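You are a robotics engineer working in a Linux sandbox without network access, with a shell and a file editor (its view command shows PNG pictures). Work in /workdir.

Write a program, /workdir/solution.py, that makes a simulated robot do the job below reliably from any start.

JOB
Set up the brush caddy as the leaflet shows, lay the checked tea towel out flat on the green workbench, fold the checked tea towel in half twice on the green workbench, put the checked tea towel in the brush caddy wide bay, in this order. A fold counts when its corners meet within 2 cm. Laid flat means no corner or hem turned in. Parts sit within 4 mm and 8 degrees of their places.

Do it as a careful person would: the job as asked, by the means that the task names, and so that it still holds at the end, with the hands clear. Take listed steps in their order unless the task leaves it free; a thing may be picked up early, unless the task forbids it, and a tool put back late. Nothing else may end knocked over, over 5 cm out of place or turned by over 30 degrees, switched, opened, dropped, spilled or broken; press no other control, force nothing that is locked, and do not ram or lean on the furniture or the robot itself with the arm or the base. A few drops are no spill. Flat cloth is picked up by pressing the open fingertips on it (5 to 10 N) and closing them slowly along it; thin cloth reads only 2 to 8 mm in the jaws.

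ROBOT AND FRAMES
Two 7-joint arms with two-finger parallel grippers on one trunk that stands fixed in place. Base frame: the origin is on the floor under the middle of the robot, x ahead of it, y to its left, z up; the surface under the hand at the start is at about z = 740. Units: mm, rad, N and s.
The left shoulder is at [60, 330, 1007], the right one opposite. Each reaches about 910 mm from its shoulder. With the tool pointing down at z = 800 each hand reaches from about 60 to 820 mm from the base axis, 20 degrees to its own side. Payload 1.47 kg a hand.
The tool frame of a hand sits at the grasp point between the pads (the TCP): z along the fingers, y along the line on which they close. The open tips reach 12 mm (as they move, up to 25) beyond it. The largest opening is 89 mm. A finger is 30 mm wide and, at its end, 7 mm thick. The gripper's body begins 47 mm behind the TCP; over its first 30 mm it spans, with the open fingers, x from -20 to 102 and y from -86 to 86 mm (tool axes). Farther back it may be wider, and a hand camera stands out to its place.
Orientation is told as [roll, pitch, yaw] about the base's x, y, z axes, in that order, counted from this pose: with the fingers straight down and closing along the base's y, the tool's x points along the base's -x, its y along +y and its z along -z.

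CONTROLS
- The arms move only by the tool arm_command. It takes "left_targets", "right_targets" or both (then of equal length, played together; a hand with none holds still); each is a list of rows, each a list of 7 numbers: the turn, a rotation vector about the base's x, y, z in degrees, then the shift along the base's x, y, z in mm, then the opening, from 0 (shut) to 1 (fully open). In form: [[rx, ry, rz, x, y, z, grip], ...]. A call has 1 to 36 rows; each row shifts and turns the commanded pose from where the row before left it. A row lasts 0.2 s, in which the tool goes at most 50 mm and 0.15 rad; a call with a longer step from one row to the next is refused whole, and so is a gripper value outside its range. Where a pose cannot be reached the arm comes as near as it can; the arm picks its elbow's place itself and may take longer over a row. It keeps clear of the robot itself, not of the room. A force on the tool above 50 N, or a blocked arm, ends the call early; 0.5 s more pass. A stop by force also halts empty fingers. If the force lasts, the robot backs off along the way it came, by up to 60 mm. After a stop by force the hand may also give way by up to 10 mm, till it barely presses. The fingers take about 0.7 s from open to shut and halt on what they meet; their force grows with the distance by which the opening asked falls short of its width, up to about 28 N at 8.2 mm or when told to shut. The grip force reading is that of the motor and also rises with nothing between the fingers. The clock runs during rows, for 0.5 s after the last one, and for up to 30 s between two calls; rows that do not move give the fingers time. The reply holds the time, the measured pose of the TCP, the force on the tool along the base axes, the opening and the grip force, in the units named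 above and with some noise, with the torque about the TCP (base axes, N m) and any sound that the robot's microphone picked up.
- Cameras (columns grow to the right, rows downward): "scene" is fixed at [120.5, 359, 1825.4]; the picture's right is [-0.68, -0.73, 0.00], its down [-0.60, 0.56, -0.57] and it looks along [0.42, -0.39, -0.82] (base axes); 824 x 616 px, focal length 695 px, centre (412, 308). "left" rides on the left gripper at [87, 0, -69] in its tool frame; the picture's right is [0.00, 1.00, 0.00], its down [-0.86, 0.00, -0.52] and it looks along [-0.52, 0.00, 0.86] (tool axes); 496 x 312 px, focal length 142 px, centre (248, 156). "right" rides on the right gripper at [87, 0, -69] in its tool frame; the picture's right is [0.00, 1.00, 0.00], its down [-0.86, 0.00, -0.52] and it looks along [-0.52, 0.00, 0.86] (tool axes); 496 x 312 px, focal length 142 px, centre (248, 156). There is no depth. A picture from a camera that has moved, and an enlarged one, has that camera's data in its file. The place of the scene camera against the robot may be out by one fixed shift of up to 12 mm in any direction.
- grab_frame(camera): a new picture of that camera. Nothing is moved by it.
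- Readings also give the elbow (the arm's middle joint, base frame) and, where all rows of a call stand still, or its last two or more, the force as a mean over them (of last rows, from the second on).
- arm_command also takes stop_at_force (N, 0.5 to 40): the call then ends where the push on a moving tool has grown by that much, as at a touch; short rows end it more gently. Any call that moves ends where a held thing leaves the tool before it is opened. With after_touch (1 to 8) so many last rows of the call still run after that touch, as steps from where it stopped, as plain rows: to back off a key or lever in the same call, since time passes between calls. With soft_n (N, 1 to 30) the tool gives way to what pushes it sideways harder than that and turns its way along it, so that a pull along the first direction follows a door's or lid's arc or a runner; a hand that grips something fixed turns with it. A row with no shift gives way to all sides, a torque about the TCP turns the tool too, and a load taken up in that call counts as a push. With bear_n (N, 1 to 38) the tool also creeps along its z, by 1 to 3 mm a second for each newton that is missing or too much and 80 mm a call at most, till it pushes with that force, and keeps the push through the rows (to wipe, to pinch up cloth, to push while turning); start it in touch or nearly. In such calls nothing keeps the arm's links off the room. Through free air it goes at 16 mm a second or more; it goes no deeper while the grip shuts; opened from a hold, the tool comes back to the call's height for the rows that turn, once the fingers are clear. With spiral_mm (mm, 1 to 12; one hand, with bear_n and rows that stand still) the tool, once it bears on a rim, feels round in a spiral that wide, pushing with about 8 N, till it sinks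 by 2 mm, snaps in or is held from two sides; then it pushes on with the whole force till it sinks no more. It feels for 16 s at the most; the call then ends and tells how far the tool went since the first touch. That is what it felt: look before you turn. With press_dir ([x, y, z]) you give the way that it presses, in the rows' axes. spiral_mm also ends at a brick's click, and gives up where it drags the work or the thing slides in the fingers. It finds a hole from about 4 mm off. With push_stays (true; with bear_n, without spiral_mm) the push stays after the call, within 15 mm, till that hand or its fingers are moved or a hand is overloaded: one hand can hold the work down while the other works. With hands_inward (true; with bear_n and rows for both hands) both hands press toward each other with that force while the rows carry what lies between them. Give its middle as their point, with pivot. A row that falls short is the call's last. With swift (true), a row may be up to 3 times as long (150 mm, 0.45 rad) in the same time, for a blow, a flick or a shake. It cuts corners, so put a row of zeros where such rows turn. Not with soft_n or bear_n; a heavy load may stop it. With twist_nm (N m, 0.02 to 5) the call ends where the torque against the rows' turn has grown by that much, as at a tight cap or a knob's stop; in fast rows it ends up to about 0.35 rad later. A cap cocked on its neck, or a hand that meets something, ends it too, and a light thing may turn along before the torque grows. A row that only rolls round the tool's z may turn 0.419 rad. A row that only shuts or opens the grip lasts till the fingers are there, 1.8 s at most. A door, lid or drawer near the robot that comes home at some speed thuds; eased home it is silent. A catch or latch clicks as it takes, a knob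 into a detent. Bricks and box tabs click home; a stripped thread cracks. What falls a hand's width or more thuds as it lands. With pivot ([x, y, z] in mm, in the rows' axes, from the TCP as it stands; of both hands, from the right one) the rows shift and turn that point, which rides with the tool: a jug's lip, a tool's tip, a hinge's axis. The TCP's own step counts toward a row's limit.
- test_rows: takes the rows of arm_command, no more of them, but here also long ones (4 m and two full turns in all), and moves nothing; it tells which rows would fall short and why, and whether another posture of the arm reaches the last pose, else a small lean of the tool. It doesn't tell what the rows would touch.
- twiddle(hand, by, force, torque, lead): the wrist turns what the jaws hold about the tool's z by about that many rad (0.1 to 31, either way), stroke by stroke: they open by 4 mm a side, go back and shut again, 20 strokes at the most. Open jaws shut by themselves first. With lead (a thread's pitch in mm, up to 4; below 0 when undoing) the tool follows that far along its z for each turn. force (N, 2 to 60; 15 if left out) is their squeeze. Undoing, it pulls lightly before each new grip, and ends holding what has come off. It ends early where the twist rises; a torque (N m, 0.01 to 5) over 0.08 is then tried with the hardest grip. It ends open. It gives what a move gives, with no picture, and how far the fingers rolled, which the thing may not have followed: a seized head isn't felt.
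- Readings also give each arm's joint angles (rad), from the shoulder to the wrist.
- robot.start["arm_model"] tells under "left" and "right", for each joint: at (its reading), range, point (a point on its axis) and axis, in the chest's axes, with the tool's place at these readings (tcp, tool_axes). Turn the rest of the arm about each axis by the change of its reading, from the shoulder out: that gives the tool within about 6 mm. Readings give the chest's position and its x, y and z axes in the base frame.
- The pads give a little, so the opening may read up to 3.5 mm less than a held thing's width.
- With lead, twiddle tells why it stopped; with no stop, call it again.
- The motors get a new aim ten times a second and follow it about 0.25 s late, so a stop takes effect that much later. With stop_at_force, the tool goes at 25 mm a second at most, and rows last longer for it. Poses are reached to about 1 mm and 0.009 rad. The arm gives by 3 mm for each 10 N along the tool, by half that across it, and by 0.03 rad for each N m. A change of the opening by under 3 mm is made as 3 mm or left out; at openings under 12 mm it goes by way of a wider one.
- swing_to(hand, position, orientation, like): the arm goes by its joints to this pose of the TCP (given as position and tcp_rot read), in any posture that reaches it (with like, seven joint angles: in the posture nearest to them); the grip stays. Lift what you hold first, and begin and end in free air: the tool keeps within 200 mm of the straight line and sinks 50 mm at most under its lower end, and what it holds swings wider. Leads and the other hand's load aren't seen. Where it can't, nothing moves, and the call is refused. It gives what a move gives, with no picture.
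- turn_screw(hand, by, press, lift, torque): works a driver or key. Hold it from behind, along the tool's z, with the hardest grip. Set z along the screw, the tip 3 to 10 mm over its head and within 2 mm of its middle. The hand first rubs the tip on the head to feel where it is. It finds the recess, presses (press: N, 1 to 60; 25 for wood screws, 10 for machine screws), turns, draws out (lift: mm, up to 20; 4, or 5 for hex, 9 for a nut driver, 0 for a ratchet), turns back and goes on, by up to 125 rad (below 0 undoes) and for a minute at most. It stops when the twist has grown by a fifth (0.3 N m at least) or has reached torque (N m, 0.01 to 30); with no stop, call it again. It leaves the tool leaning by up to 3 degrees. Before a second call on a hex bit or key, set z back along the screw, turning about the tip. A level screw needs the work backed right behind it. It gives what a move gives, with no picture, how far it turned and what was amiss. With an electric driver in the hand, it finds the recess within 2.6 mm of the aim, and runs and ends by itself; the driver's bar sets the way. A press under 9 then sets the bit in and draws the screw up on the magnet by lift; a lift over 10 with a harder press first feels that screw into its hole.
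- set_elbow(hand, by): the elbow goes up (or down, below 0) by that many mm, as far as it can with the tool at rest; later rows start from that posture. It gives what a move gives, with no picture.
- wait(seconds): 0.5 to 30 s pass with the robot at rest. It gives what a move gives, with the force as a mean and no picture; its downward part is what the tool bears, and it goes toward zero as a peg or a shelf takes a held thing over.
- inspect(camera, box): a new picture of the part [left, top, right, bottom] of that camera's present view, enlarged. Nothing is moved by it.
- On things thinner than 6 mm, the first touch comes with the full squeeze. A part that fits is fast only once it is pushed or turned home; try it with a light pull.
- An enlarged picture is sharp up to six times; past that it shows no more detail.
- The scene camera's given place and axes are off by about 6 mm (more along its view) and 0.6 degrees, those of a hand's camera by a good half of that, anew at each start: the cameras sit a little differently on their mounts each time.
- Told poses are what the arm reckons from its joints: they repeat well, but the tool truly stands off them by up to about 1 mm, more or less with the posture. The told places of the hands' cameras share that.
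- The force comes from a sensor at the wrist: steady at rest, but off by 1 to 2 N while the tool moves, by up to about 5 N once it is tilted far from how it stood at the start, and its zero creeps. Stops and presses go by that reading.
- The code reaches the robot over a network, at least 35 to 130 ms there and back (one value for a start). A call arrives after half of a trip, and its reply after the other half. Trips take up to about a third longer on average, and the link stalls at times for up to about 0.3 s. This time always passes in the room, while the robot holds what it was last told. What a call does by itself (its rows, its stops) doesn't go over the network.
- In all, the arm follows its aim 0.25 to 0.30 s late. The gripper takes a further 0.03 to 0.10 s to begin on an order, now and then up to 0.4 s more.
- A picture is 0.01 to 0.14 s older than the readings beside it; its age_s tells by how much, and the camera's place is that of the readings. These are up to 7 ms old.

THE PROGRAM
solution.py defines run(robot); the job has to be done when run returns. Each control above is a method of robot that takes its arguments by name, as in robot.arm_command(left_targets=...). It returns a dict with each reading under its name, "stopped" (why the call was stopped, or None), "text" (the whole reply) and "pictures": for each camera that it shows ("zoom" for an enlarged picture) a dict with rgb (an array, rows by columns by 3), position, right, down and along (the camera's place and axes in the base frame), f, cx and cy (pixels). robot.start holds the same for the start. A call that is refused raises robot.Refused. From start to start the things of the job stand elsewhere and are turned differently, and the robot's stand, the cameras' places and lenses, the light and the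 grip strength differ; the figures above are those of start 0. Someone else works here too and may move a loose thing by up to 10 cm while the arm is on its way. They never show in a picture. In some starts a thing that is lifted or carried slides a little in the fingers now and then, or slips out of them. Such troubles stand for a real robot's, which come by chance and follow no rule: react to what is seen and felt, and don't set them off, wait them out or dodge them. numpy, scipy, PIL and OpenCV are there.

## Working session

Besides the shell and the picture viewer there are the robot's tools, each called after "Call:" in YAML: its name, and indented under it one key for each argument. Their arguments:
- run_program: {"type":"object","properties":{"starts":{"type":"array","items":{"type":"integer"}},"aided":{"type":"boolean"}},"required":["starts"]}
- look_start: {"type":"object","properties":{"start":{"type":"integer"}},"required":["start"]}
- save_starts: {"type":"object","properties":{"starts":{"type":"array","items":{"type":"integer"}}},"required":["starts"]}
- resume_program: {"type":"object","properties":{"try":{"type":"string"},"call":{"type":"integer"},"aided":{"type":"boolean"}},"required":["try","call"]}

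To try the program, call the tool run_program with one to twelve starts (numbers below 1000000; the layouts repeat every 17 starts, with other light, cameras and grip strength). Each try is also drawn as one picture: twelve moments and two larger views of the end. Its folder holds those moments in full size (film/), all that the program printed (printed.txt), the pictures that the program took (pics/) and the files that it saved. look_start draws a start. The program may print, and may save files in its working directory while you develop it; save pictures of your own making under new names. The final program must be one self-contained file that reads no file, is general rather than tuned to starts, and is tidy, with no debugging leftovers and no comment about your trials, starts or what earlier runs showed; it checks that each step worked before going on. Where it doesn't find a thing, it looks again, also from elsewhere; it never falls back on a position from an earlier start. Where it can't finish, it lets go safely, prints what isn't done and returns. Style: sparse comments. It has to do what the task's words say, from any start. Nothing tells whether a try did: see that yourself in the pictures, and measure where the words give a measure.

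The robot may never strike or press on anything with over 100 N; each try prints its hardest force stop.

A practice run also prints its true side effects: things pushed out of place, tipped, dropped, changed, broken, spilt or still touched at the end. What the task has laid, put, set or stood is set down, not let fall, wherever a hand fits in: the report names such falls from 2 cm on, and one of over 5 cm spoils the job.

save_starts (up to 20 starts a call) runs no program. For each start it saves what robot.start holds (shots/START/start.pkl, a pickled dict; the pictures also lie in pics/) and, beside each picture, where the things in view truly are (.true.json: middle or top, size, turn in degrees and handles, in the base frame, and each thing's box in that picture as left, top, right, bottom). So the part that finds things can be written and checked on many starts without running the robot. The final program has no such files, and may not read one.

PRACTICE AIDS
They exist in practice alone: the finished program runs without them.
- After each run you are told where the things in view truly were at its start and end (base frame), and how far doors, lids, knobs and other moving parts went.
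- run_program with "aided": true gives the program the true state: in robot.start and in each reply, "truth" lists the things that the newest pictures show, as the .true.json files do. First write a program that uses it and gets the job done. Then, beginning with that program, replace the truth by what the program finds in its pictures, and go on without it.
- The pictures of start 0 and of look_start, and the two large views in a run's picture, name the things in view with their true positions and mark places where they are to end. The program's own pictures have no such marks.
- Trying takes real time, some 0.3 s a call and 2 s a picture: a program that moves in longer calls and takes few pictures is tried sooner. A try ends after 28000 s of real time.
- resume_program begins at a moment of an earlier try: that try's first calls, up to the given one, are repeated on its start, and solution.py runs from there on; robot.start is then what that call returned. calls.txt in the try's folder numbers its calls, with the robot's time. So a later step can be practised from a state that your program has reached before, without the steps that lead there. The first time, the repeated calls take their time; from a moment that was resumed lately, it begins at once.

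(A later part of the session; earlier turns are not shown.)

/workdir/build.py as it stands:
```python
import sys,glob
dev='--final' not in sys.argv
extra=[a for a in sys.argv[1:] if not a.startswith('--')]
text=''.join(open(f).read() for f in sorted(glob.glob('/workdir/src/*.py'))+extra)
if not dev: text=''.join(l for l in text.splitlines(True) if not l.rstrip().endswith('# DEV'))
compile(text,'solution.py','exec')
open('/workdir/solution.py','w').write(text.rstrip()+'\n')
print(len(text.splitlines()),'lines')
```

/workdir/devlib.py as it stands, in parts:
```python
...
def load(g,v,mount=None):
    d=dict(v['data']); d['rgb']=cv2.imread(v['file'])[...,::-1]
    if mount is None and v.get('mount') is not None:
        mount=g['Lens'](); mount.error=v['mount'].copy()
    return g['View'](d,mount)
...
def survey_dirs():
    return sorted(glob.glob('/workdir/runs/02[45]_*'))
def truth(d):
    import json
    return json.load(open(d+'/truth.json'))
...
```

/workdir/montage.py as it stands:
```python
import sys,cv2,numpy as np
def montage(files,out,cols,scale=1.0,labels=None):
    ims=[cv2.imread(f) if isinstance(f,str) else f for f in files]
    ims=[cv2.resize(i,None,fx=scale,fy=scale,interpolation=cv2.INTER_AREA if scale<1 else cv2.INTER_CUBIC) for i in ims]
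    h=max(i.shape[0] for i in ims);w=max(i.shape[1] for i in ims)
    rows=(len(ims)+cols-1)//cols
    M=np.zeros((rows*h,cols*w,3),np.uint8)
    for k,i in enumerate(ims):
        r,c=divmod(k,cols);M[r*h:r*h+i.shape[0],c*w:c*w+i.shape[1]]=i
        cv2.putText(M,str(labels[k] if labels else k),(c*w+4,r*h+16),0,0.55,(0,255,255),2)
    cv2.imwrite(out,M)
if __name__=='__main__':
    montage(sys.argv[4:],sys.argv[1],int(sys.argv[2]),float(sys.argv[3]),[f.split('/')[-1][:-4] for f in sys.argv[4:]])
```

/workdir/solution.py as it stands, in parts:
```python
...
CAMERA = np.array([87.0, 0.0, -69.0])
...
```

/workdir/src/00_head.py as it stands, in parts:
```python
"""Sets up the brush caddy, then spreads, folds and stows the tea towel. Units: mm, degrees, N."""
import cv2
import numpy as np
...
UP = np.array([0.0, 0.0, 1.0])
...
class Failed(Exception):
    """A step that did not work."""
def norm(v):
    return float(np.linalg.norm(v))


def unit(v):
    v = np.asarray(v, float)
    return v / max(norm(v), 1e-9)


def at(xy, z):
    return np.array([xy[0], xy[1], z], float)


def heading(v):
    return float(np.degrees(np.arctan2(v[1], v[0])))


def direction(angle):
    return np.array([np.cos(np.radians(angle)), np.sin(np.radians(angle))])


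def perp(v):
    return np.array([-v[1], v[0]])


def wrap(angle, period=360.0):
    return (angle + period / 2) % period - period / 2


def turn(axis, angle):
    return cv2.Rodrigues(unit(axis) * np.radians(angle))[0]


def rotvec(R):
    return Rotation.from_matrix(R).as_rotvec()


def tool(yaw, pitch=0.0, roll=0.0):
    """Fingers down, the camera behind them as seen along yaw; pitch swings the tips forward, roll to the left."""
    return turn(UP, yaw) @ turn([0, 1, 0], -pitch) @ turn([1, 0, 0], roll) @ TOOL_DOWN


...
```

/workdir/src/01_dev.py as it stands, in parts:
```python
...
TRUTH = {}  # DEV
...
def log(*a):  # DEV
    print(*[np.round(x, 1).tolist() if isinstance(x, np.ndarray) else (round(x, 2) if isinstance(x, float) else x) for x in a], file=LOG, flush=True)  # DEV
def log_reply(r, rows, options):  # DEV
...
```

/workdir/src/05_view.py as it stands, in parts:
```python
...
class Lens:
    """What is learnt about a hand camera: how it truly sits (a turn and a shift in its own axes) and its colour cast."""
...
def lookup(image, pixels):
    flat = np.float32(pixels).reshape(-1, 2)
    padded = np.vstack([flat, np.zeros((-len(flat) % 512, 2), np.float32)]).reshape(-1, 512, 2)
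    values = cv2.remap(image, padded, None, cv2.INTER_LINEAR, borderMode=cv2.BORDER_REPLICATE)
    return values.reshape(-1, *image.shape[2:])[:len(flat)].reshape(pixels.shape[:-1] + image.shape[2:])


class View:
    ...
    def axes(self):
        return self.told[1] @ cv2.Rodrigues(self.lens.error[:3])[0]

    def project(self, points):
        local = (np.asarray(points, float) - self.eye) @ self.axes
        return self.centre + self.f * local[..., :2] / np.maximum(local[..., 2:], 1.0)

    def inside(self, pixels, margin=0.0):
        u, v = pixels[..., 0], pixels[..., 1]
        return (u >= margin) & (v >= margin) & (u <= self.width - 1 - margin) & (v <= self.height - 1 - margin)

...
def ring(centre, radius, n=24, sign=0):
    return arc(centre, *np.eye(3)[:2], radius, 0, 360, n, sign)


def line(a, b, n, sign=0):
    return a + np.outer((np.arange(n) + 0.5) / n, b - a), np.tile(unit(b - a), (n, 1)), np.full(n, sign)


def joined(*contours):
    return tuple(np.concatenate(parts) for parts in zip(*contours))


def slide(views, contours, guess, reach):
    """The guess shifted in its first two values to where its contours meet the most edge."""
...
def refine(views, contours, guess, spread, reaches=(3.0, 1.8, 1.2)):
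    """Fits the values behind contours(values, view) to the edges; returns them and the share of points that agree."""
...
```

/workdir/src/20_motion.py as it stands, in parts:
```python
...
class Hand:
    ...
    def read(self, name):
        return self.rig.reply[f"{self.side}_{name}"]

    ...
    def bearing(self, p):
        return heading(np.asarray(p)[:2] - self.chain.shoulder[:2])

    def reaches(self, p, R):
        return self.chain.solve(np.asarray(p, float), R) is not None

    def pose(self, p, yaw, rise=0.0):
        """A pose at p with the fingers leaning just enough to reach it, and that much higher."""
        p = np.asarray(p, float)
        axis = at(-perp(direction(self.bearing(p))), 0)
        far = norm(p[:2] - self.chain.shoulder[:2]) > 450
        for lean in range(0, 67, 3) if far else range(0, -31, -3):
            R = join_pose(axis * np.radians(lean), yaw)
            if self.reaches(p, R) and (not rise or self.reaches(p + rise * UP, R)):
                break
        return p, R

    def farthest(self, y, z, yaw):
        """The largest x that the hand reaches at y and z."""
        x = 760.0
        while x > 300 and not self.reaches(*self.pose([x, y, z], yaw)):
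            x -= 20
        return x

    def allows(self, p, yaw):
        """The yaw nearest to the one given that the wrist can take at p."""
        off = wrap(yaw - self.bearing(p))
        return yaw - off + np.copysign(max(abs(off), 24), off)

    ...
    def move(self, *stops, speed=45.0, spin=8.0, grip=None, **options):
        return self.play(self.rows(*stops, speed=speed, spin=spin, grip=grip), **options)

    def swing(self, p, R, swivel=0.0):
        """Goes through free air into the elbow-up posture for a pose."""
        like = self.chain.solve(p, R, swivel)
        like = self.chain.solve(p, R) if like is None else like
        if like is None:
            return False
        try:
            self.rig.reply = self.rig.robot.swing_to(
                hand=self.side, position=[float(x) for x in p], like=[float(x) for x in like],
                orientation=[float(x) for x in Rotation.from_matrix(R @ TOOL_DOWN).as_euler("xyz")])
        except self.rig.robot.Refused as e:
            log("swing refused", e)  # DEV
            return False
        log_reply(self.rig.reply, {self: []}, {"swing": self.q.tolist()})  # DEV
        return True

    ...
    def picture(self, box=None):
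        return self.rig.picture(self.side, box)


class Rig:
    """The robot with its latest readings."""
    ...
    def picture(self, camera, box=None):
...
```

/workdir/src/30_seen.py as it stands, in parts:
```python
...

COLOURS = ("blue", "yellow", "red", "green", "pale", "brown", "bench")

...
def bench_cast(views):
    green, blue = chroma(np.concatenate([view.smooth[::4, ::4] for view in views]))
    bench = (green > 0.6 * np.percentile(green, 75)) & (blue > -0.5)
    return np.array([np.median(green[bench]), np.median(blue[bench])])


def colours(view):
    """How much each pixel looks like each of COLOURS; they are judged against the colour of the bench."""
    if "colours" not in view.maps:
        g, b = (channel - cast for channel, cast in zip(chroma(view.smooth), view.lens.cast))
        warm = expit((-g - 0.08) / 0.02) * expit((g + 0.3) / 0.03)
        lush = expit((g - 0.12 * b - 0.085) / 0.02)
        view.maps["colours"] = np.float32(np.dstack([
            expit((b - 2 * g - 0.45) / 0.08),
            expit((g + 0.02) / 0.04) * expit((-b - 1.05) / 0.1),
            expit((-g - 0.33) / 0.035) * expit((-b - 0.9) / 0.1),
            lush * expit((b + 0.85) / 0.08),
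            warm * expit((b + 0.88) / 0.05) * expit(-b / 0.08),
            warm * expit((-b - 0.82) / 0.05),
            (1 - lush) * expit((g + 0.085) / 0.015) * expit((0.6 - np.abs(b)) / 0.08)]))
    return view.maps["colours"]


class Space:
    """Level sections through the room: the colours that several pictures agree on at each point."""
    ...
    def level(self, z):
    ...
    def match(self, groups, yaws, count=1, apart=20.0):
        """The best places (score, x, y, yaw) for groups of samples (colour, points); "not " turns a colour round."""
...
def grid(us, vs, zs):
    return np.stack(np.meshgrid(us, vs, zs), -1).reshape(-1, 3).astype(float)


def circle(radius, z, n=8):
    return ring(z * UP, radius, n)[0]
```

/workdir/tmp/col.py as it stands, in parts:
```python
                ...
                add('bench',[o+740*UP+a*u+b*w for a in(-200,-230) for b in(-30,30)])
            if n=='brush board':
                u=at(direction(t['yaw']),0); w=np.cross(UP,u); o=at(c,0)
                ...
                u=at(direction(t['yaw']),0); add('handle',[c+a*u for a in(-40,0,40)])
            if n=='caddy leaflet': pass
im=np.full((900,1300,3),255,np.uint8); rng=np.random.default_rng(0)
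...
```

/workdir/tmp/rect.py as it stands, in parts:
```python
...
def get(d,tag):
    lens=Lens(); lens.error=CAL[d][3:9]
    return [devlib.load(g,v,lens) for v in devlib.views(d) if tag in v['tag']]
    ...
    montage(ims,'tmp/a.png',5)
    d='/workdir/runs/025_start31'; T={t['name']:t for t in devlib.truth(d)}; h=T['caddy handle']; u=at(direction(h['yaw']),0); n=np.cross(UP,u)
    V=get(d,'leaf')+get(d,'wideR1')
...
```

View /workdir/tmp/a.png

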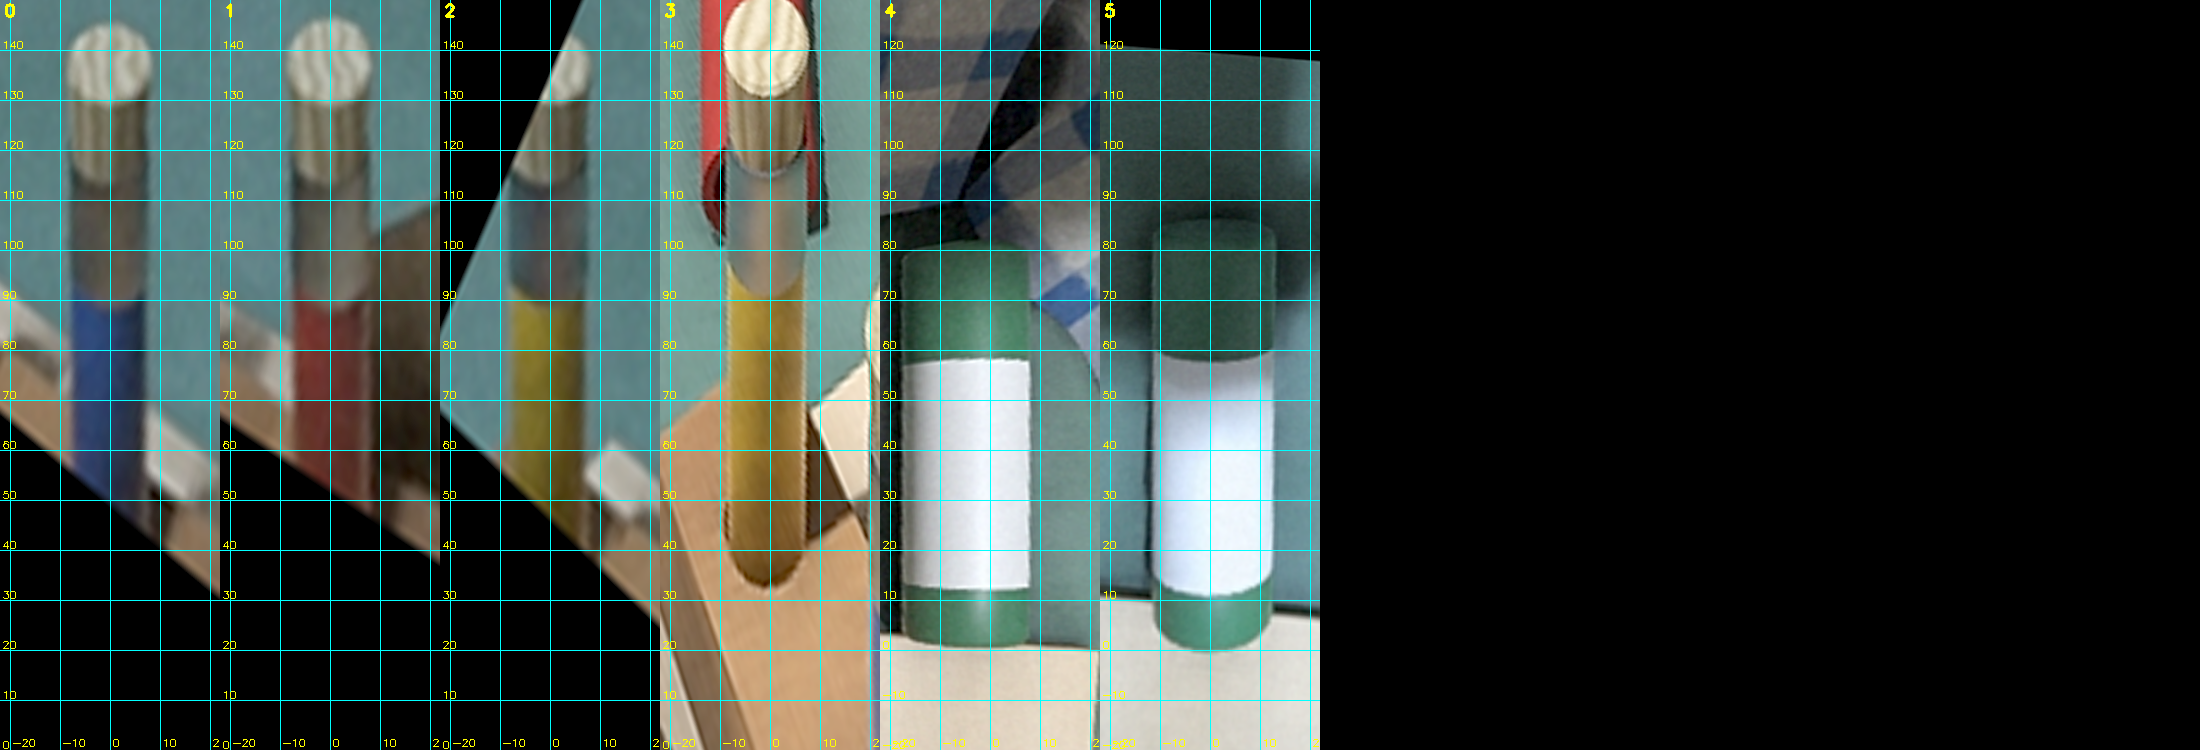

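```bash
cd /workdir; python3 - <<'E'
s=open('src/30_seen.py').read()
s=s.replace('COLOURS = ("blue", "yellow", "red", "green", "pale", "brown", "bench")','COLOURS = ("blue", "yellow", "red", "green", "pale", "brown", "bench", "wood", "busy")')
s=s.replace("""        view.maps["colours"] = np""","""        grey = view.smooth.mean(-1)
        busy = cv2.blur(np.abs(grey - cv2.blur(grey, (5, 5))), (5, 5)) / view.level.mean(-1)
        view.maps["colours"] = np""")
s=s.replace("""expit((0.6 - np.abs(b)) / 0.08)]))""","""expit((0.6 - np.abs(b)) / 0.08),
            warm * expit((-b - 0.1) / 0.08),
            np.minimum(busy / 0.12, 1)]))""")
open('src/30_seen.py','w').write(s)
E
cat > src/35_things.py <<'E'
# ---------------------------------------------------------------- the things

BENCH = 740.0


def block(centre, half, top, yaw=0.0, radius=0.0):
    """An obstacle that rises from the bench: a rounded rectangle and its top."""
    return np.array([centre[0], centre[1], half[0], half[1], *direction(yaw), radius, top])


class Rod:
    """A round part. Its bands are (from, to, colour) along the axis, from the foot."""

    def __init__(self, name, radius, bands, bore=0.0):
        self.name, self.radius, self.bands, self.bore = name, radius, bands, bore
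        self.length = bands[-1][1]
        self.colour = bands[0][2]
        self.centre, self.axis = None, UP

    def placed(self, centre, axis=UP):
        rod = copy.copy(self)
        rod.centre, rod.axis = np.array(centre, float), unit(axis)
        return rod

    @property
    def foot(self):
        return self.centre - self.axis * self.length / 2

    @property
    def head(self):
        return self.centre + self.axis * self.length / 2

    @property
    def upright(self):
        return self.axis[2] > 0.9

    def blocks(self):
        half = norm((self.head - self.centre)[:2])
        top = self.centre[2] + abs(self.axis[2]) * self.length / 2 + self.radius * norm(self.axis[:2])
        return [block(self.centre, (half, 0), top, heading(self.axis), self.radius + 1)]

    def facing(self, view):
        """Directions across the axis, toward the camera and sideways, and the half angle of the side in view."""
        offset = view.eye - self.centre
        offset = offset - self.axis * (offset @ self.axis)
        toward = unit(offset + 1e-3 * view.axes[:, 0])
        return toward, np.cross(self.axis, toward), np.degrees(np.arccos(self.radius / max(norm(offset), self.radius + 0.1)))

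    def contours(self, view, hidden=(0, 0)):
        """What shows of its outline, bands and ends, but for the lengths hidden at its foot and head."""
        toward, side, half = self.facing(view)
        low, high = hidden[0], self.length - hidden[1]
        parts = []
        for sign in (-1, 1):
            edge = self.foot + self.radius * (turn(self.axis, sign * half) @ toward)
            parts.append(line(edge + (low + 2) * self.axis, edge + (high - 2) * self.axis, 12))
        for height in [band[0] for band in self.bands] + [self.length]:
            if low <= height <= high:
                parts.append(arc(self.foot + height * self.axis, toward, side, self.radius, -65, 65, 10))
        for end, sign, covered in ((self.head, 1, hidden[1]), (self.foot, -1, hidden[0])):
            if not covered and sign * unit(view.eye - end) @ self.seen_axis > 0.35:
                parts.append(arc(end, toward, side, self.radius, 80, 280, 16))
                if self.bore:
                    parts.append(arc(end, toward, sign * side, self.bore, 0, 360, 24, -1))
        return joined(*parts)

    def likeness(self, views, hidden=(0, 0)):
        """How well the colours on it agree with the pictures, from 0 to 1."""
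        sums = {}
        for view in views:
            toward, side, half = self.facing(view)
            for low, high, colour in self.bands:
                low, high = max(low, hidden[0]) + 3, min(high, self.length - hidden[1]) - 3
                if colour is None or high <= low:
                    continue
                normals = np.array([turn(self.axis, angle) @ toward for angle in (-35, 0, 35)]).repeat(6, 0)
                points = self.foot + np.tile(np.linspace(low, high, 6), 3)[:, None] * self.axis + self.radius * normals
                if high > self.length - 4:
                    rim = arc(self.head, toward, side, (self.radius + self.bore) / 2, 0, 360, 8)[0]
                    points, normals = np.vstack([points, rim]), np.vstack([normals, np.tile(self.axis, (8, 1))])
                rays, pixels = view.eye - points, view.project(points)
                weights = np.maximum((rays * normals).sum(1) / np.linalg.norm(rays, axis=1) - 0.1, 0) * view.inside(pixels)
                values = lookup(colours(view), pixels)[:, COLOURS.index(colour)]
                sums[colour] = sums.get(colour, 0) + np.array([values @ weights, weights.sum()])
        shares = [total / weight for total, weight in sums.values() if weight > 0.5]
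        return float(min(shares, default=0))

    def fitted(self, views, reach=5.0, tilt=3.0, sink=4.0, hidden=(0, 0)):
        """The rod moved to where the pictures show it, and how sure that is."""
        u = unit(np.cross(UP, self.axis)) if not self.upright else np.array([1.0, 0, 0])
        v = np.cross(self.axis, u)

        def rod(x):
            moved = self.placed(x[:3], self.axis + np.radians(x[3]) * u + np.radians(x[4]) * v)
            moved.seen_axis = self.axis
            return moved

        def contours(x, view):
            return rod(x).contours(view, hidden)

        views = [view for view in views if view.inside(view.project(np.array([self.foot, self.centre, self.head]))).any()]
        if not views:
            return self, 0.0
        guess = slide(views, contours, np.r_[self.centre, 0, 0], reach)
        x, share = refine(views, contours, guess, [4, 4, sink, tilt if self.upright else 8, tilt])
        return rod(x), share * rod(x).likeness(views, hidden)

    def candidates(self, space, count):
        """Where it may stand or lie."""
        floor, r, half = BENCH + 5, self.radius, self.length / 2
        shown = [band for band in self.bands if band[2] == self.colour][-1]
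        groups = [(self.colour, grid(0, 0, floor + np.linspace(max(shown[0], 0.4 * shown[1]), shown[1] - 12, 4))),
                  ("not " + self.colour, circle(r + 9, floor + shown[1]))]
        if self.bands[-1][2] == self.colour:
            groups.append((self.colour, circle((r + self.bore) / 2, floor + self.length)))
        else:
            groups.append((self.bands[-1][2], circle(r / 2, floor + self.length)))
        rods = [self.placed([x, y, floor + half]) for score, x, y, _ in space.match(groups, [0], count + 2) if score > 0.08]
        z = BENCH + r + 3
        groups = [(colour, grid(np.linspace(low + 4, high - 4, 4) - half, [-r / 2, r / 2], z))
                  for low, high, colour in self.bands if colour]
        groups.append(("not " + self.colour, np.vstack([grid(np.linspace(-half, half, 4), [-r - 7, r + 7], z),
                                                        grid([-half - 9, half + 9], [-r / 2, r / 2], z)])))
        for score, x, y, yaw in space.match(groups, range(0, 180 if self.bore else 360, 10), count + 1):
            if score > 0.15:
                rods.append(self.placed([x, y, z - 1], at(direction(yaw), 0)))
        return rods


TUBES = [Rod(f"{colour} tube", 15, ((0, 75, colour),), bore=12) for colour in ("blue", "yellow", "red")]
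BRUSHES = [Rod(f"{colour} brush", 8.3, ((0, 90, colour), (90, 114, None), (114, 130, "pale")))
           for colour in ("blue", "yellow", "red")]
STICK = Rod("paste stick", 12.5, ((0, 12, "green"), (12, 58, "pale"), (58, 82, "green")))


class Flat:
    """A thing that stands level, given by a point, a yaw and a rise above its usual height."""

    def __init__(self, x, y, yaw, rise=0.0):
        self.xy, self.yaw, self.rise = np.array([x, y], float), float(yaw), float(rise)
        self.u = at(direction(yaw), 0)

    def point(self, local):
        return np.asarray(local, float) @ turn(UP, self.yaw).T + at(self.xy, BENCH + self.rise)

    def contours(self, view):
        points, tangents, signs = self.EDGES
        return self.point(points), tangents @ turn(UP, self.yaw).T, signs

    def blocks(self):
        return [block(self.point([u, v, 0]), (du, dv), BENCH + self.rise + top, self.yaw)
                for u, v, du, dv, top in self.SOLID]

    def fitted(self, views, reach=5.0, swing=3.0, sink=1.0):
        def contours(x, view):
            return type(self)(*x).contours(view)

        x = slide(views, contours, np.r_[self.xy, self.yaw, self.rise], reach)
        x, share = refine(views, contours, x, [4, 4, swing, sink], (reach + 1, 3.0, 1.8, 1.2))
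        return type(self)(*x), share

    @classmethod
    def candidates(cls, space, count=1):
        groups = [(colour, points + BENCH * UP) for colour, points in cls.SAMPLES]
        return [(score, cls(x, y, yaw)) for score, x, y, yaw in space.match(groups, cls.YAWS, count)]


def outline(corners, spacing, sign=0):
    corners = np.array(corners, float)
    return joined(*[line(a, b, int(norm(b - a) / spacing) + 1, sign) for a, b in zip(corners, corners[1:])])


class Caddy(Flat):
    """Its x runs from the wide bay to the row of holes; ROW goes from the blue tube to the red one."""
    ROW = (-60, 0, 60)
    BAY, SLOT, PEGS, HOLES = -55.0, 45.3, 76.0, 125.0
    FLOOR, PEG_TOP, STRIP_TOP, RIM = 8.0, 22.0, 28.0, 40.0
    HOLE_RIMS = joined(*[ring(np.array([125.0, v, 28.0]), 13.9, 24, -1) for v in ROW])
    PEG_RIMS = joined(*[ring(np.array([76.0, v, 22.0]), 9.5, 16, 1) for v in ROW])
    EDGES = joined(HOLE_RIMS, PEG_RIMS, outline([(100, 94, 28), (100, -94, 28)], 6),
                   outline([(155, -100, 38.5), (155, 100, 38.5), (-155, 100, 38.5), (-155, -100, 38.5), (155, -100, 38.5)], 10))
    SOLID = ((0, 0, 155, 100, 8), (0, 98, 155, 2, 40), (0, -98, 155, 2, 40), (153, 0, 2, 100, 40), (-153, 0, 2, 100, 40),
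             (125, 0, 26, 96, 28), (76, 0, 11, 72, 22), (45, 89, 8, 7, 42), (45, -89, 8, 7, 42))
    SAMPLES = (("brown", grid([-135, -80, -25, 30], [-80, 0, 80], 8)),
               ("wood", grid([-148, -50, 50, 148], [-93, 93], 36)),
               ("pale", grid([107, 143], [-85, -30, 30, 85], 28)),
               ("not wood", np.vstack([grid([-140, -50, 50, 140], [-110, 110], 36), grid([-165, 165], [-80, 0, 80], 36)])))
    YAWS = range(0, 360, 4)


class Board(Flat):
    EDGES = outline([(150, -62.5, 6), (150, 62.5, 6), (-150, 62.5, 6), (-150, -62.5, 6), (150, -62.5, 6)], 8)
    SOLID = ((0, 0, 150, 63, 6), (-75, 14, 74, 17, 36), (-75, -40, 60, 10, 16), (52, 48, 97, 10, 16))
    SAMPLES = (("wood", grid([-143, -70, 0, 70, 143], [-56, 0, 56], 6)),
               ("not wood", np.vstack([grid([-140, -70, 0, 70, 140], [-70, 70], 6), grid([-158, 158], [-50, 0, 50], 6)])),
               ("not brown", grid([-140, -100, -50, 0, 50, 100, 140], -55, 6)),
               ("not pale", grid([-140, -100, -50, -10], 14, 36)[:1]))
    YAWS = range(0, 360, 4)


class Leaflet(Flat):
    """Given by the middle of its lower edge; it leans back along its x."""
    EDGES = outline([(135, 210, 265), (0, 210, 1), (0, -210, 1), (135, -210, 265)], 10)
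    SOLID = ((97, 0, 97, 210, 40), (107, 0, 87, 210, 90), (118, 0, 72, 210, 150), (132, 0, 56, 210, 210), (146, 0, 40, 210, 267))
    SAMPLES = (("pale", np.vstack([grid(6, np.linspace(-200, 200, 9), 12), grid(35, [-200, 200], 68)])),
               ("bench", grid(-9, np.linspace(-200, 200, 9), 0)),
               ("not pale", np.vstack([grid(6, [-220, 220], 12), grid(20, [-220, 220], 40)])))
    YAWS = range(-40, 41, 2)


class Handle(Flat):
    """Given by the middle of its lower edge, which runs along its x."""
    name = "handle"
    HEIGHT = 90.0
    EDGES = joined(*[outline([(-95, v, 20), (-95, v, 50), (-50, v, 90), (50, v, 90), (95, v, 50), (95, v, 20)], 6) for v in (-3, 3)],
                   line(np.array([-50.0, -3, 90]), np.array([-50.0, 3, 90]), 3),
                   line(np.array([50.0, -3, 90]), np.array([50.0, 3, 90]), 3))
    SOLID = ((0, 0, 95, 3, 55), (0, 0, 88, 3, 72), (0, 0, 70, 3, 90))
    SAMPLES = (("busy", grid(np.linspace(-47, 47, 9), 0, 95)), ("busy", grid(np.linspace(-30, 30, 5), 0, 57)),
               ("wood", grid([-85, -60, 60, 85], 0, [25, 50])), ("wood", grid(np.linspace(-45, 45, 5), 0, 90)),
               ("not busy", grid([-70, -60, 60, 70], 0, 95)))
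    YAWS = range(0, 180, 3)


def find_rods(space, kind, count):
    """The likeliest rods of a kind."""
    hidden = (35 if kind.length > 100 else 0, 0)
    fits = [rod.fitted(space.views, hidden=hidden if rod.upright else (0, 0)) for rod in kind.candidates(space, count)]
    found = []
    for rod, sure in sorted(fits, key=lambda fit: -fit[1]):
        rod.sure = sure  # DEV
        if sure > 0.2 and all(norm(rod.centre - other.centre) > 24 for other in found):
            found.append(rod)
    return found


E
sed -i 's/^import cv2$/import copy\n\nimport cv2/' src/00_head.py
cat > tmp/det.py <<'E'
import sys,pickle,time; sys.path.insert(0,'/workdir'); sys.path.insert(0,'/workdir/tmp')
from rect import *
what=sys.argv[1]
for d in devlib.survey_dirs():
    V=[v for v in get(d,'wideR') if v.f>200]; V[0].lens.cast=bench_cast(V)
    lens=Lens(); W=[devlib.load(g,v,lens) for v in devlib.views(d) if v['tag']=='wideL']; lens.cast=bench_cast(W)
    T=devlib.truth(d); t0=time.time(); sp=Space(V+W,(170,-680),(900,330)); s=d[-2:]+' '
    if what=='flat':
      for cls,name in ((Caddy,'brush caddy'),(Board,'brush board'),(Handle,'caddy handle'),(Leaflet,'caddy leaflet')):
        C=cls.candidates(sp,2); sc,c=C[0]
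        if cls is Handle: c.rise=6
        f,q=c.fitted(V)
        t=[t for t in T if t['name']==name]
        s+=f'{name[6:9]} {sc:.2f}/{C[1][0]:.2f} q{q:.2f} '
        if t:
            t=t[0]; p=f.point([96.5,0,0])[:2] if cls is Leaflet else f.xy
            s+=f"{np.round(p-t['centre'][:2],1)} {wrap(f.yaw-t['yaw']-90*(cls is Leaflet),180 if cls is Handle else 360):.1f} | "
    else:
      for kind in TUBES+BRUSHES+[STICK]:
        n=3 if kind is STICK else 1
        F=find_rods(sp,kind,n); s+=kind.name[0]+kind.name.split()[1][0]+':'
        for k,r in enumerate(F):
            e=min((norm(r.centre-t['centre']) for t in T if t['name'].replace(' stencil','')==kind.name),default=-1)
            s+=('%.2f/%.1f%s '%(r.sure,e,'' if r.upright else 'L')) if k<n else '(%.2f) '%r.sure
    print(s,'%.1fs'%(time.time()-t0))
E
python3 tmp/det.py flat & python3 tmp/det.py rods > tmp/rods.txt; wait; cat tmp/rods.txt
```

```text
t0 cad 0.76/0.30 q0.45 [ 0.2 -0.1] -0.3 | boa 0.62/0.52 q0.17 [-3.7 -0.4] -2.2 | han 0.49/0.24 q0.43 [0. 0.] -0.5 | lea 0.66/0.54 q0.32  1.8s
t3 cad 0.64/0.32 q0.37 [-1.   0.2] 0.4 | boa 0.54/0.52 q0.52 [-1.6 -0. ] 0.5 | han 0.38/0.23 q0.35 [ 0.8 -0.9] 2.2 | lea 0.73/0.61 q0.36  1.8s
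18 cad 0.66/0.32 q0.40 [1.2 0.2] 0.5 | boa 0.55/0.55 q0.60 [0.7 1.3] 0.2 | han 0.40/0.29 q0.33 [-0.8 -2.3] 3.6 | lea 0.71/0.57 q0.11  1.6s
19 cad 0.61/0.31 q0.37 [-0.3  0.1] -0.4 | boa 0.67/0.53 q0.59 [-0.8 -0.4] -0.0 | han 0.34/0.23 q0.42 [ 0.3 -1.2] -0.7 | lea 0.72/0.54 q0.29  1.6s
21 cad 0.69/0.34 q0.43 [ 0.7 -0. ] -0.5 | boa 0.63/0.55 q0.44 [-0.1 -0.6] -0.2 | han 0.63/0.27 q0.42 [ 0.9 -1. ] -0.3 | lea 0.60/0.58 q0.20  1.6s
22 cad 0.61/0.28 q0.40 [0.  0.6] -0.3 | boa 0.56/0.55 q0.03 [-171.1  469.3] 53.6 | han 0.63/0.31 q0.48 [0.2 1. ] -0.6 | lea 0.59/0.53 q0.16  1.6s
24 cad 0.63/0.30 q0.40 [-1.5  0.3] 0.1 | boa 0.52/0.50 q0.30 [ -0.1 -19.9] 0.3 | han 0.60/0.30 q0.38 [-1.5  0. ] 0.8 | lea 0.69/0.53 q0.26  1.6s
26 cad 0.57/0.29 q0.44 [0.2 0.5] 0.5 | boa 0.66/0.58 q0.56 [0.4 1.5] 0.2 | han 0.50/0.26 q0.50 [1.  0.2] 0.2 | lea 0.73/0.58 q0.40  1.6s
27 cad 0.55/0.29 q0.42 [-0.2 -0.7] 0.4 | boa 0.70/0.63 q0.14 [ 95.9 418.1] -90.0 | han 0.50/0.24 q0.36 [2.5 0.8] 2.9 | lea 0.63/0.55 q0.31  1.6s
28 cad 0.78/0.38 q0.33 [ 0.5 -0.3] 0.0 | boa 0.50/0.49 q0.15 [ -4.7 -11.8] -2.8 | han 0.41/0.20 q0.39 [1.2 1.1] -0.4 | lea 0.57/0.53 q0.13  1.6s
29 cad 0.47/0.34 q0.38 [0.8 0.8] -0.3 | boa 0.62/0.49 q0.48 [0.9 0.8] -0.2 | han 0.38/0.27 q0.39 [ 2.5 -2.8] 1.7 | lea 0.84/0.56 q0.39  1.6s
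30 cad 0.75/0.31 q0.42 [-0.7  0.7] 0.1 | boa 0.62/0.61 q0.32 [-1.6  0. ] -0.8 | han 0.44/0.22 q0.29 [0.2 0.2] -0.3 | lea 0.53/0.51 q0.20  1.6s
31 cad 0.78/0.37 q0.46 [0.6 0.1] 0.4 | boa 0.70/0.65 q0.20 [-218.3  408.4] -89.0 | han 0.38/0.20 q0.22 [-0.2  0.8] 0.1 | lea 0.59/0.57 q0.25  1.6s
32 cad 0.65/0.30 q0.42 [ 0.  -0.8] -0.5 | boa 0.68/0.62 q0.15 [113.7 418.4] -90.0 | han 0.43/0.22 q0.47 [ 0.8 -0.5] -0.2 | lea 0.90/0.60 q0.37  1.6s
t0 bt:0.43/8.5L yt:0.65/1.1 rt:0.29/8.0 bb:0.28/123.1L (0.25) yb:0.39/6.6 (0.22) rb:0.31/5.8 ps:0.38/1.6 0.36/0.6 0.36/0.6L  3.9s
t3 bt:0.62/1.1 yt:0.58/1.6 rt:0.49/1.2 bb:yb:0.32/1.5 (0.26) rb:0.32/2.6 ps:0.34/4.1 0.32/1.5 0.32/1.0  3.7s
18 bt:0.61/2.6L yt:0.56/1.7 (0.24) (0.21) rt:0.53/1.6 bb:0.22/130.5L yb:0.39/1.2 rb:0.27/1.6 ps:0.59/1.5L 0.38/1.6 0.36/1.9  3.8s
19 bt:0.67/2.1L yt:0.53/1.3 (0.20) rt:0.41/4.3 bb:0.36/1.3 (0.24) yb:0.41/1.3 (0.30) (0.20) rb:0.35/1.6 ps:0.46/3.5 0.36/1.1 0.35/2.0  3.6s
21 bt:0.44/5.1 yt:0.33/6.8 rt:0.27/3.7 bb:yb:0.39/1.6 rb:0.33/5.9 (0.25) ps:0.53/1.0 0.45/0.9 0.40/2.7  3.7s
22 bt:0.66/2.0 yt:0.67/1.7 rt:0.39/5.2L bb:0.25/441.8 (0.24) yb:0.47/1.5 (0.24) rb:0.28/1.8 ps:0.89/1.7 0.62/1.8 0.36/1.4  3.6s
24 bt:0.57/0.8 yt:0.40/6.3 rt:0.48/1.2 bb:0.26/400.5 (0.23) yb:0.38/1.4 (0.20) rb:0.38/2.6 ps:0.47/0.9 0.37/1.3 0.32/1.4  3.6s
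26 bt:0.44/1.5 yt:0.52/1.7L (0.20) rt:0.68/1.4 bb:0.33/2.3 yb:0.35/4.1 (0.22) rb:0.39/2.6 (0.21) ps:0.50/1.4 0.42/2.6 0.40/1.4  3.7s
27 bt:0.63/0.5 yt:0.64/0.4L (0.27) (0.21) (0.21) rt:0.47/0.5 bb:0.24/1.8 yb:0.46/1.9 (0.22) rb:ps:0.68/0.8 0.42/0.7 0.35/1.4  3.5s
28 bt:0.40/3.4 yt:0.53/2.1 rt:0.48/2.5 bb:0.28/4.5 yb:0.37/4.3 (0.25) rb:0.27/4.4 (0.26) ps:0.66/1.1 0.60/9.1L 0.33/0.9  3.7s
29 bt:0.35/8.2L (0.29) yt:0.47/8.6 rt:0.52/0.9 bb:0.21/126.5L yb:0.42/1.9 rb:0.39/2.8 ps:0.38/1.7 0.35/0.7 0.24/8.9  3.7s
30 bt:0.43/2.4 yt:0.83/0.3 rt:0.64/0.8 bb:0.38/1.8 yb:0.40/2.0 rb:0.44/1.5 (0.21) ps:0.77/0.5 0.44/0.5 0.41/0.8  3.4sTraceback (most recent call last):
  File "/workdir/tmp/det.py", line 21, in <module>
    F=find_rods(sp,kind,n); s+=kind.name[0]+kind.name.split()[1][0]+':'
  File "/workdir/src/35_things.py", line 228, in find_rods
    fits = [rod.fitted(space.views, hidden=hidden if rod.upright else (0, 0)) for rod in kind.candidates(space, count)]
            ~~~~~~~~~~^^^^^^^^^^^^^^^^^^^^^^^^^^^^^^^^^^^^^^^^^^^^^^^^^^^^^^^
  File "/workdir/src/35_things.py", line 105, in fitted
    x, share = refine(views, contours, guess, [4, 4, sink, tilt if self.upright else 8, tilt])
               ~~~~~~^^^^^^^^^^^^^^^^^^^^^^^^^^^^^^^^^^^^^^^^^^^^^^^^^^^^^^^^^^^^^^^^^^^^^^^^^
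  File "/workdir/src/05_view.py", line 124, in refine
    J = np.stack([(misses(values + step) - miss) / 0.01 for step in np.diag(spread) * 0.01], 1)
                   ~~~~~~^^^^^^^^^^^^^^^
  File "/workdir/src/05_view.py", line 116, in misses
    return np.concatenate([((view.project(points) - pixels) * steps).sum(1)
                             ~~~~~~~~~~~~~~~~~~~~~^~~~~~~~
ValueError: operands could not be broadcast together with shapes (80,2) (64,2) 
```

```bash
cd /workdir; python3 - <<'E'
s=open('src/35_things.py').read()
s=s.replace("def contours(self, view, hidden=(0, 0)):","def contours(self, view, hidden, like):")
s=s.replace("""        for end, sign, covered in ((self.head, 1, hidden[1]), (self.foot, -1, hidden[0])):
            if not covered and sign * unit(view.eye - end) @ self.seen_axis > 0.35:
""","""        for sign, covered in ((1, hidden[1]), (-1, hidden[0])):
            if not covered and sign * unit(view.eye - like.end(sign)) @ like.axis > 0.35:
                end = self.end(sign)
""")
s=s.replace("""    @property
    def foot(self):
        return self.centre - self.axis * self.length / 2

    @property
    def head(self):
        return self.centre + self.axis * self.length / 2
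""","""    def end(self, sign):
        return self.centre + sign * self.axis * self.length / 2

    @property
    def foot(self):
        return self.end(-1)

    @property
    def head(self):
        return self.end(1)
""")
s=s.replace("""            moved = self.placed(x[:3], self.axis + np.radians(x[3]) * u + np.radians(x[4]) * v)
            moved.seen_axis = self.axis
            return moved
""","""            return self.placed(x[:3], self.axis + np.radians(x[3]) * u + np.radians(x[4]) * v)
""").replace("rod(x).contours(view, hidden)","rod(x).contours(view, hidden, self)")
s=s.replace("""("not wood", np.vstack([grid([-140, -70, 0, 70, 140], [-70, 70], 6), grid([-158, 158], [-50, 0, 50], 6)])),
               ("not brown", grid([-140, -100, -50, 0, 50, 100, 140], -55, 6)),
               ("not pale", grid([-140, -100, -50, -10], 14, 36)[:1]))
    YAWS = range(0, 360, 4)""","""("bench", grid([-140, -70, 0, 70, 140], -69, 6)), ("bench", grid([-140, -110, -80], 69, 6)),
               ("bench", grid(-157, [-50, -25, 0, 25, 50], 6)), ("bench", grid(157, [-50, -25, 0, 25], 6)))
    YAWS = range(-130, -49, 2)""")
open('src/35_things.py','w').write(s)
E
cat > src/40_vantage.py <<'E'
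# ---------------------------------------------------------------- taking pictures

CAMERA_AXES = np.array([[0.0, 1, 0], [-0.857, 0, -0.515], [-0.515, 0, 0.857]])
CRUISE = BENCH + 225


def zoom(hand, points, margin=25.0):
    """An enlarged picture that holds the points."""
    whole = hand.rig.robot.start["pictures"][hand.side]
    size = np.array(whole["rgb"].shape[1::-1])
    local = ((np.array(points) - hand.p) @ hand.R - CAMERA) @ CAMERA_AXES.T
    depth = np.maximum(local[:, 2:], 30)
    pixels, room = size / 2 + whole["f"] * local[:, :2] / depth, margin * whole["f"] / depth
    low, high = (pixels - room).min(0), (pixels + room).max(0)
    box = size * np.clip(((high - low) / size).max(), 0.2, 1)
    corner = np.clip((low + high - box) / 2, 0, size - box)
    return hand.picture([*corner, *(corner + box)])


def panorama(hand):
    """Four pictures that cover what the fingers leave free."""
    return [hand.picture([u, v, u + 149, v + 94]) for u in (100, 247) for v in (0, 90)]


def eye_at(eye, R):
    return np.asarray(eye, float) - R @ CAMERA, R


def look_down(hand, target, distance, yaw, slant=0):
    """Takes the camera over the target, slanted as little from the given slant as its reach needs."""
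    axis = at(-perp(direction(hand.bearing(target))), 0)
    for angle in sorted(range(-30, 55, 6), key=lambda a: abs(a - slant)):
        lean = turn(axis, angle)
        p, R = eye_at(target + lean @ UP * distance, lean @ tool(yaw, -10))
        p[2] = max(p[2], CRUISE)
        if hand.reaches(p, R):
            return hand.travel(p, R)
    raise Failed("the camera cannot get there")


def calibrate(hand, caddy, far_views):
    """Learns how the camera sits from pictures of the caddy's holes and pegs; returns the caddy."""
    lens, rims = hand.lens, joined(Caddy.HOLE_RIMS, Caddy.PEG_RIMS)
    target, views, marks = caddy.point([95, 0, 25]), [], []
    for off, slant in ((90, 0), (180, 0), (180, 24), (270, 0)):
        look_down(hand, target, 260, hand.bearing(target) + off, slant)
        views.append(zoom(hand, caddy.point(grid([45, 150], [-90, 90], 25)), 8))
        x = slide(views[-1:], lambda x, view: Caddy(*x).carry(rims), np.r_[caddy.xy, caddy.yaw], 14)
        marks.append(views[-1].project(Caddy(*x).point(rims[0])))

    def contours(x, view):
        lens.error = x[4:]
        return Caddy(*x[:4]).carry(rims)

    def misses(x):
        shapes = [contours(x, view)[0] for view in views]
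        return np.r_[np.ravel([view.project(points) - mark for view, points, mark in zip(views, shapes, marks)]) / 15,
                     (x - guess) / spread]

    guess = np.r_[caddy.xy, caddy.yaw, 0, lens.error]
    spread = np.r_[20, 20, 5, 1, [0.006] * 3, [3.5] * 3]
    x, _ = refine(views, contours, least_squares(misses, guess, x_scale=spread).x, spread, (3, 3, 2, 1.2))
    x, _ = refine(views + far_views, contours, x, spread, (4, 3, 2, 1.2))
    x, share = refine(views, contours, x, spread / 1000, (1.2,))
    log("CAL", hand.side, x[:4], np.degrees(x[4:7]) * 10, x[7:], share)  # DEV
    lens.error = x[4:] if share > 0.6 else guess[4:]
    if share <= 0.6:
        raise Failed("the caddy is not where it was seen")
    return Caddy(*x[:4])


E
python3 - <<'E'
s=open('/workdir/src/35_things.py').read()
s=s.replace("""    def contours(self, view):
        points, tangents, signs = self.EDGES
        return""","""    def carry(self, contours):
        points, tangents, signs = contours
        return""").replace("type(self)(*x).contours(view)","type(self)(*x).carry(self.EDGES)")
open('/workdir/src/35_things.py','w').write(s)
s=open('/workdir/src/20_motion.py').read()
i=s.index("    def pose(self"); j=s.index("    def farthest")
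s=s[:i]+'''    def leaning(self, p, R, pivot, rise=0.0):
        """The pose leant about a pivot just enough to reach it, and that much higher."""
        axis = at(-perp(direction(self.bearing(pivot))), 0)
        far = norm(pivot[:2] - self.chain.shoulder[:2]) > 450
        for angle in range(0, 67, 3) if far else range(0, -31, -3):
            lean = turn(axis, angle)
            pose = pivot + lean @ (p - pivot), lean @ R
            if self.reaches(*pose) and (not rise or self.reaches(pose[0] + rise * UP, pose[1])):
                break
        return pose

    def pose(self, p, yaw, rise=0.0):
        """A pose at p with the fingers as nearly down as the arm's reach allows."""
        p = np.asarray(p, float)
        return self.leaning(p, tool(yaw), p, rise)

'''+s[j:]
s=s.replace('''    def swing(self''','''    def travel(self, p, R):
        """Goes to a pose in free air, by a swing of the whole arm where straight rows will not do."""
        self.move((p, R))
        if abs(self.q[2]) > 0.6 or not self.is_at(p, R):
            self.swing(p, R)
        if not self.is_at(p, R):
            raise Failed(f"the {self.side} hand did not get to its place")

    def is_at(self, p, R):
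        return norm(self.p - p) < 5 and norm(rotvec(R @ self.R.T)) < 0.06

    def swing(self''')
open('/workdir/src/20_motion.py','w').write(s)
E
cat > src/45_scene.py <<'E'
# ---------------------------------------------------------------- the scene

class Scene:
    """Where the things are, as last seen."""
    LOW, HIGH = (170, -680), (900, 330)

    def __init__(self, rig):
        self.rig = rig
        self.caddy = self.board = self.leaflet = None
        self.loose, self.placed = [], []
        self.calibrated = set()
        self.surveys = 0

    def park(self, hand):
        p = hand.chain.shoulder + [300, np.sign(hand.chain.shoulder[1]) * 110, 90]
        if norm(hand.p - p) > 20:
            hand.travel(p, tool(hand.bearing(p) + 180))

    def use(self, hand):
        self.park(self.rig.left if hand is self.rig.right else self.rig.right)
        return hand

    def wide_views(self):
        """Pictures of the bench from three places, a little different each time."""
        left, right = self.rig.left, self.rig.right
        jog = at(35 * direction(137 * self.surveys), 0) * (self.surveys > 0)
        self.surveys += 1
        views = {left: [], right: []}
        for hand, eye, R in ((left, (500, 130, 470), tool(180, -13)), (right, (470, -330, 470), tool(180, -13)),
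                             (right, (290, -70, 400), tool(-20, 10))):
            self.use(hand).travel(*hand.leaning(*eye_at(eye + BENCH * UP + jog, R), eye + BENCH * UP))
            TRUTH["tag"] = "wide"  # DEV
            views[hand] += panorama(hand)
            TRUTH["tag"] = ""  # DEV
        for hand in views:
            hand.lens.cast = bench_cast(views[hand])
        return views

    def find(self, kind, space, least):
        score, thing = kind.candidates(space)[0]
        thing, share = thing.fitted(space.views)
        log("FIND", kind.__name__, score, share, thing.xy, thing.yaw)  # DEV
        if score < least:
            raise Failed(f"the {kind.__name__.lower()} is not to be seen")
        return thing

    def survey(self):
        views = self.wide_views()
        space = Space(sum(views.values(), []), self.LOW, self.HIGH)
        self.caddy = self.find(Caddy, space, 0.25)
        for hand in (self.rig.right, self.rig.left):
            if hand not in self.calibrated:
                self.caddy = calibrate(self.use(hand), self.caddy, views[hand])
                self.calibrated.add(hand)
        return Space(space.views, self.LOW, self.HIGH)


E
cat > exp/s2.py <<'E'
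def run(robot):
    rig=Rig(robot); S=Scene(rig)
    S.survey()
    ALL={}
    for c in ('left','right','scene'):
        rig.picture(c)
        for t in TRUTH.get('all',[]): ALL[(t['name'],tuple(t.get('centre',t.get('top'))))]=t
    json.dump(list(ALL.values()),open('truth.json','w'))
    pickle.dump({h.side:(h.lens.error,h.lens.cast) for h in (rig.left,rig.right)},open('lens.pkl','wb'))
E
python3 - <<'E'
s=open('/workdir/src/01_dev.py').read()
s=s.replace('round(x, 2) if isinstance(x, float)','round(float(x), 2) if isinstance(x, (float, np.floating))')
open('/workdir/src/01_dev.py','w').write(s)
E
python3 build.py exp/s2.py
```

```text
1307 lines
```

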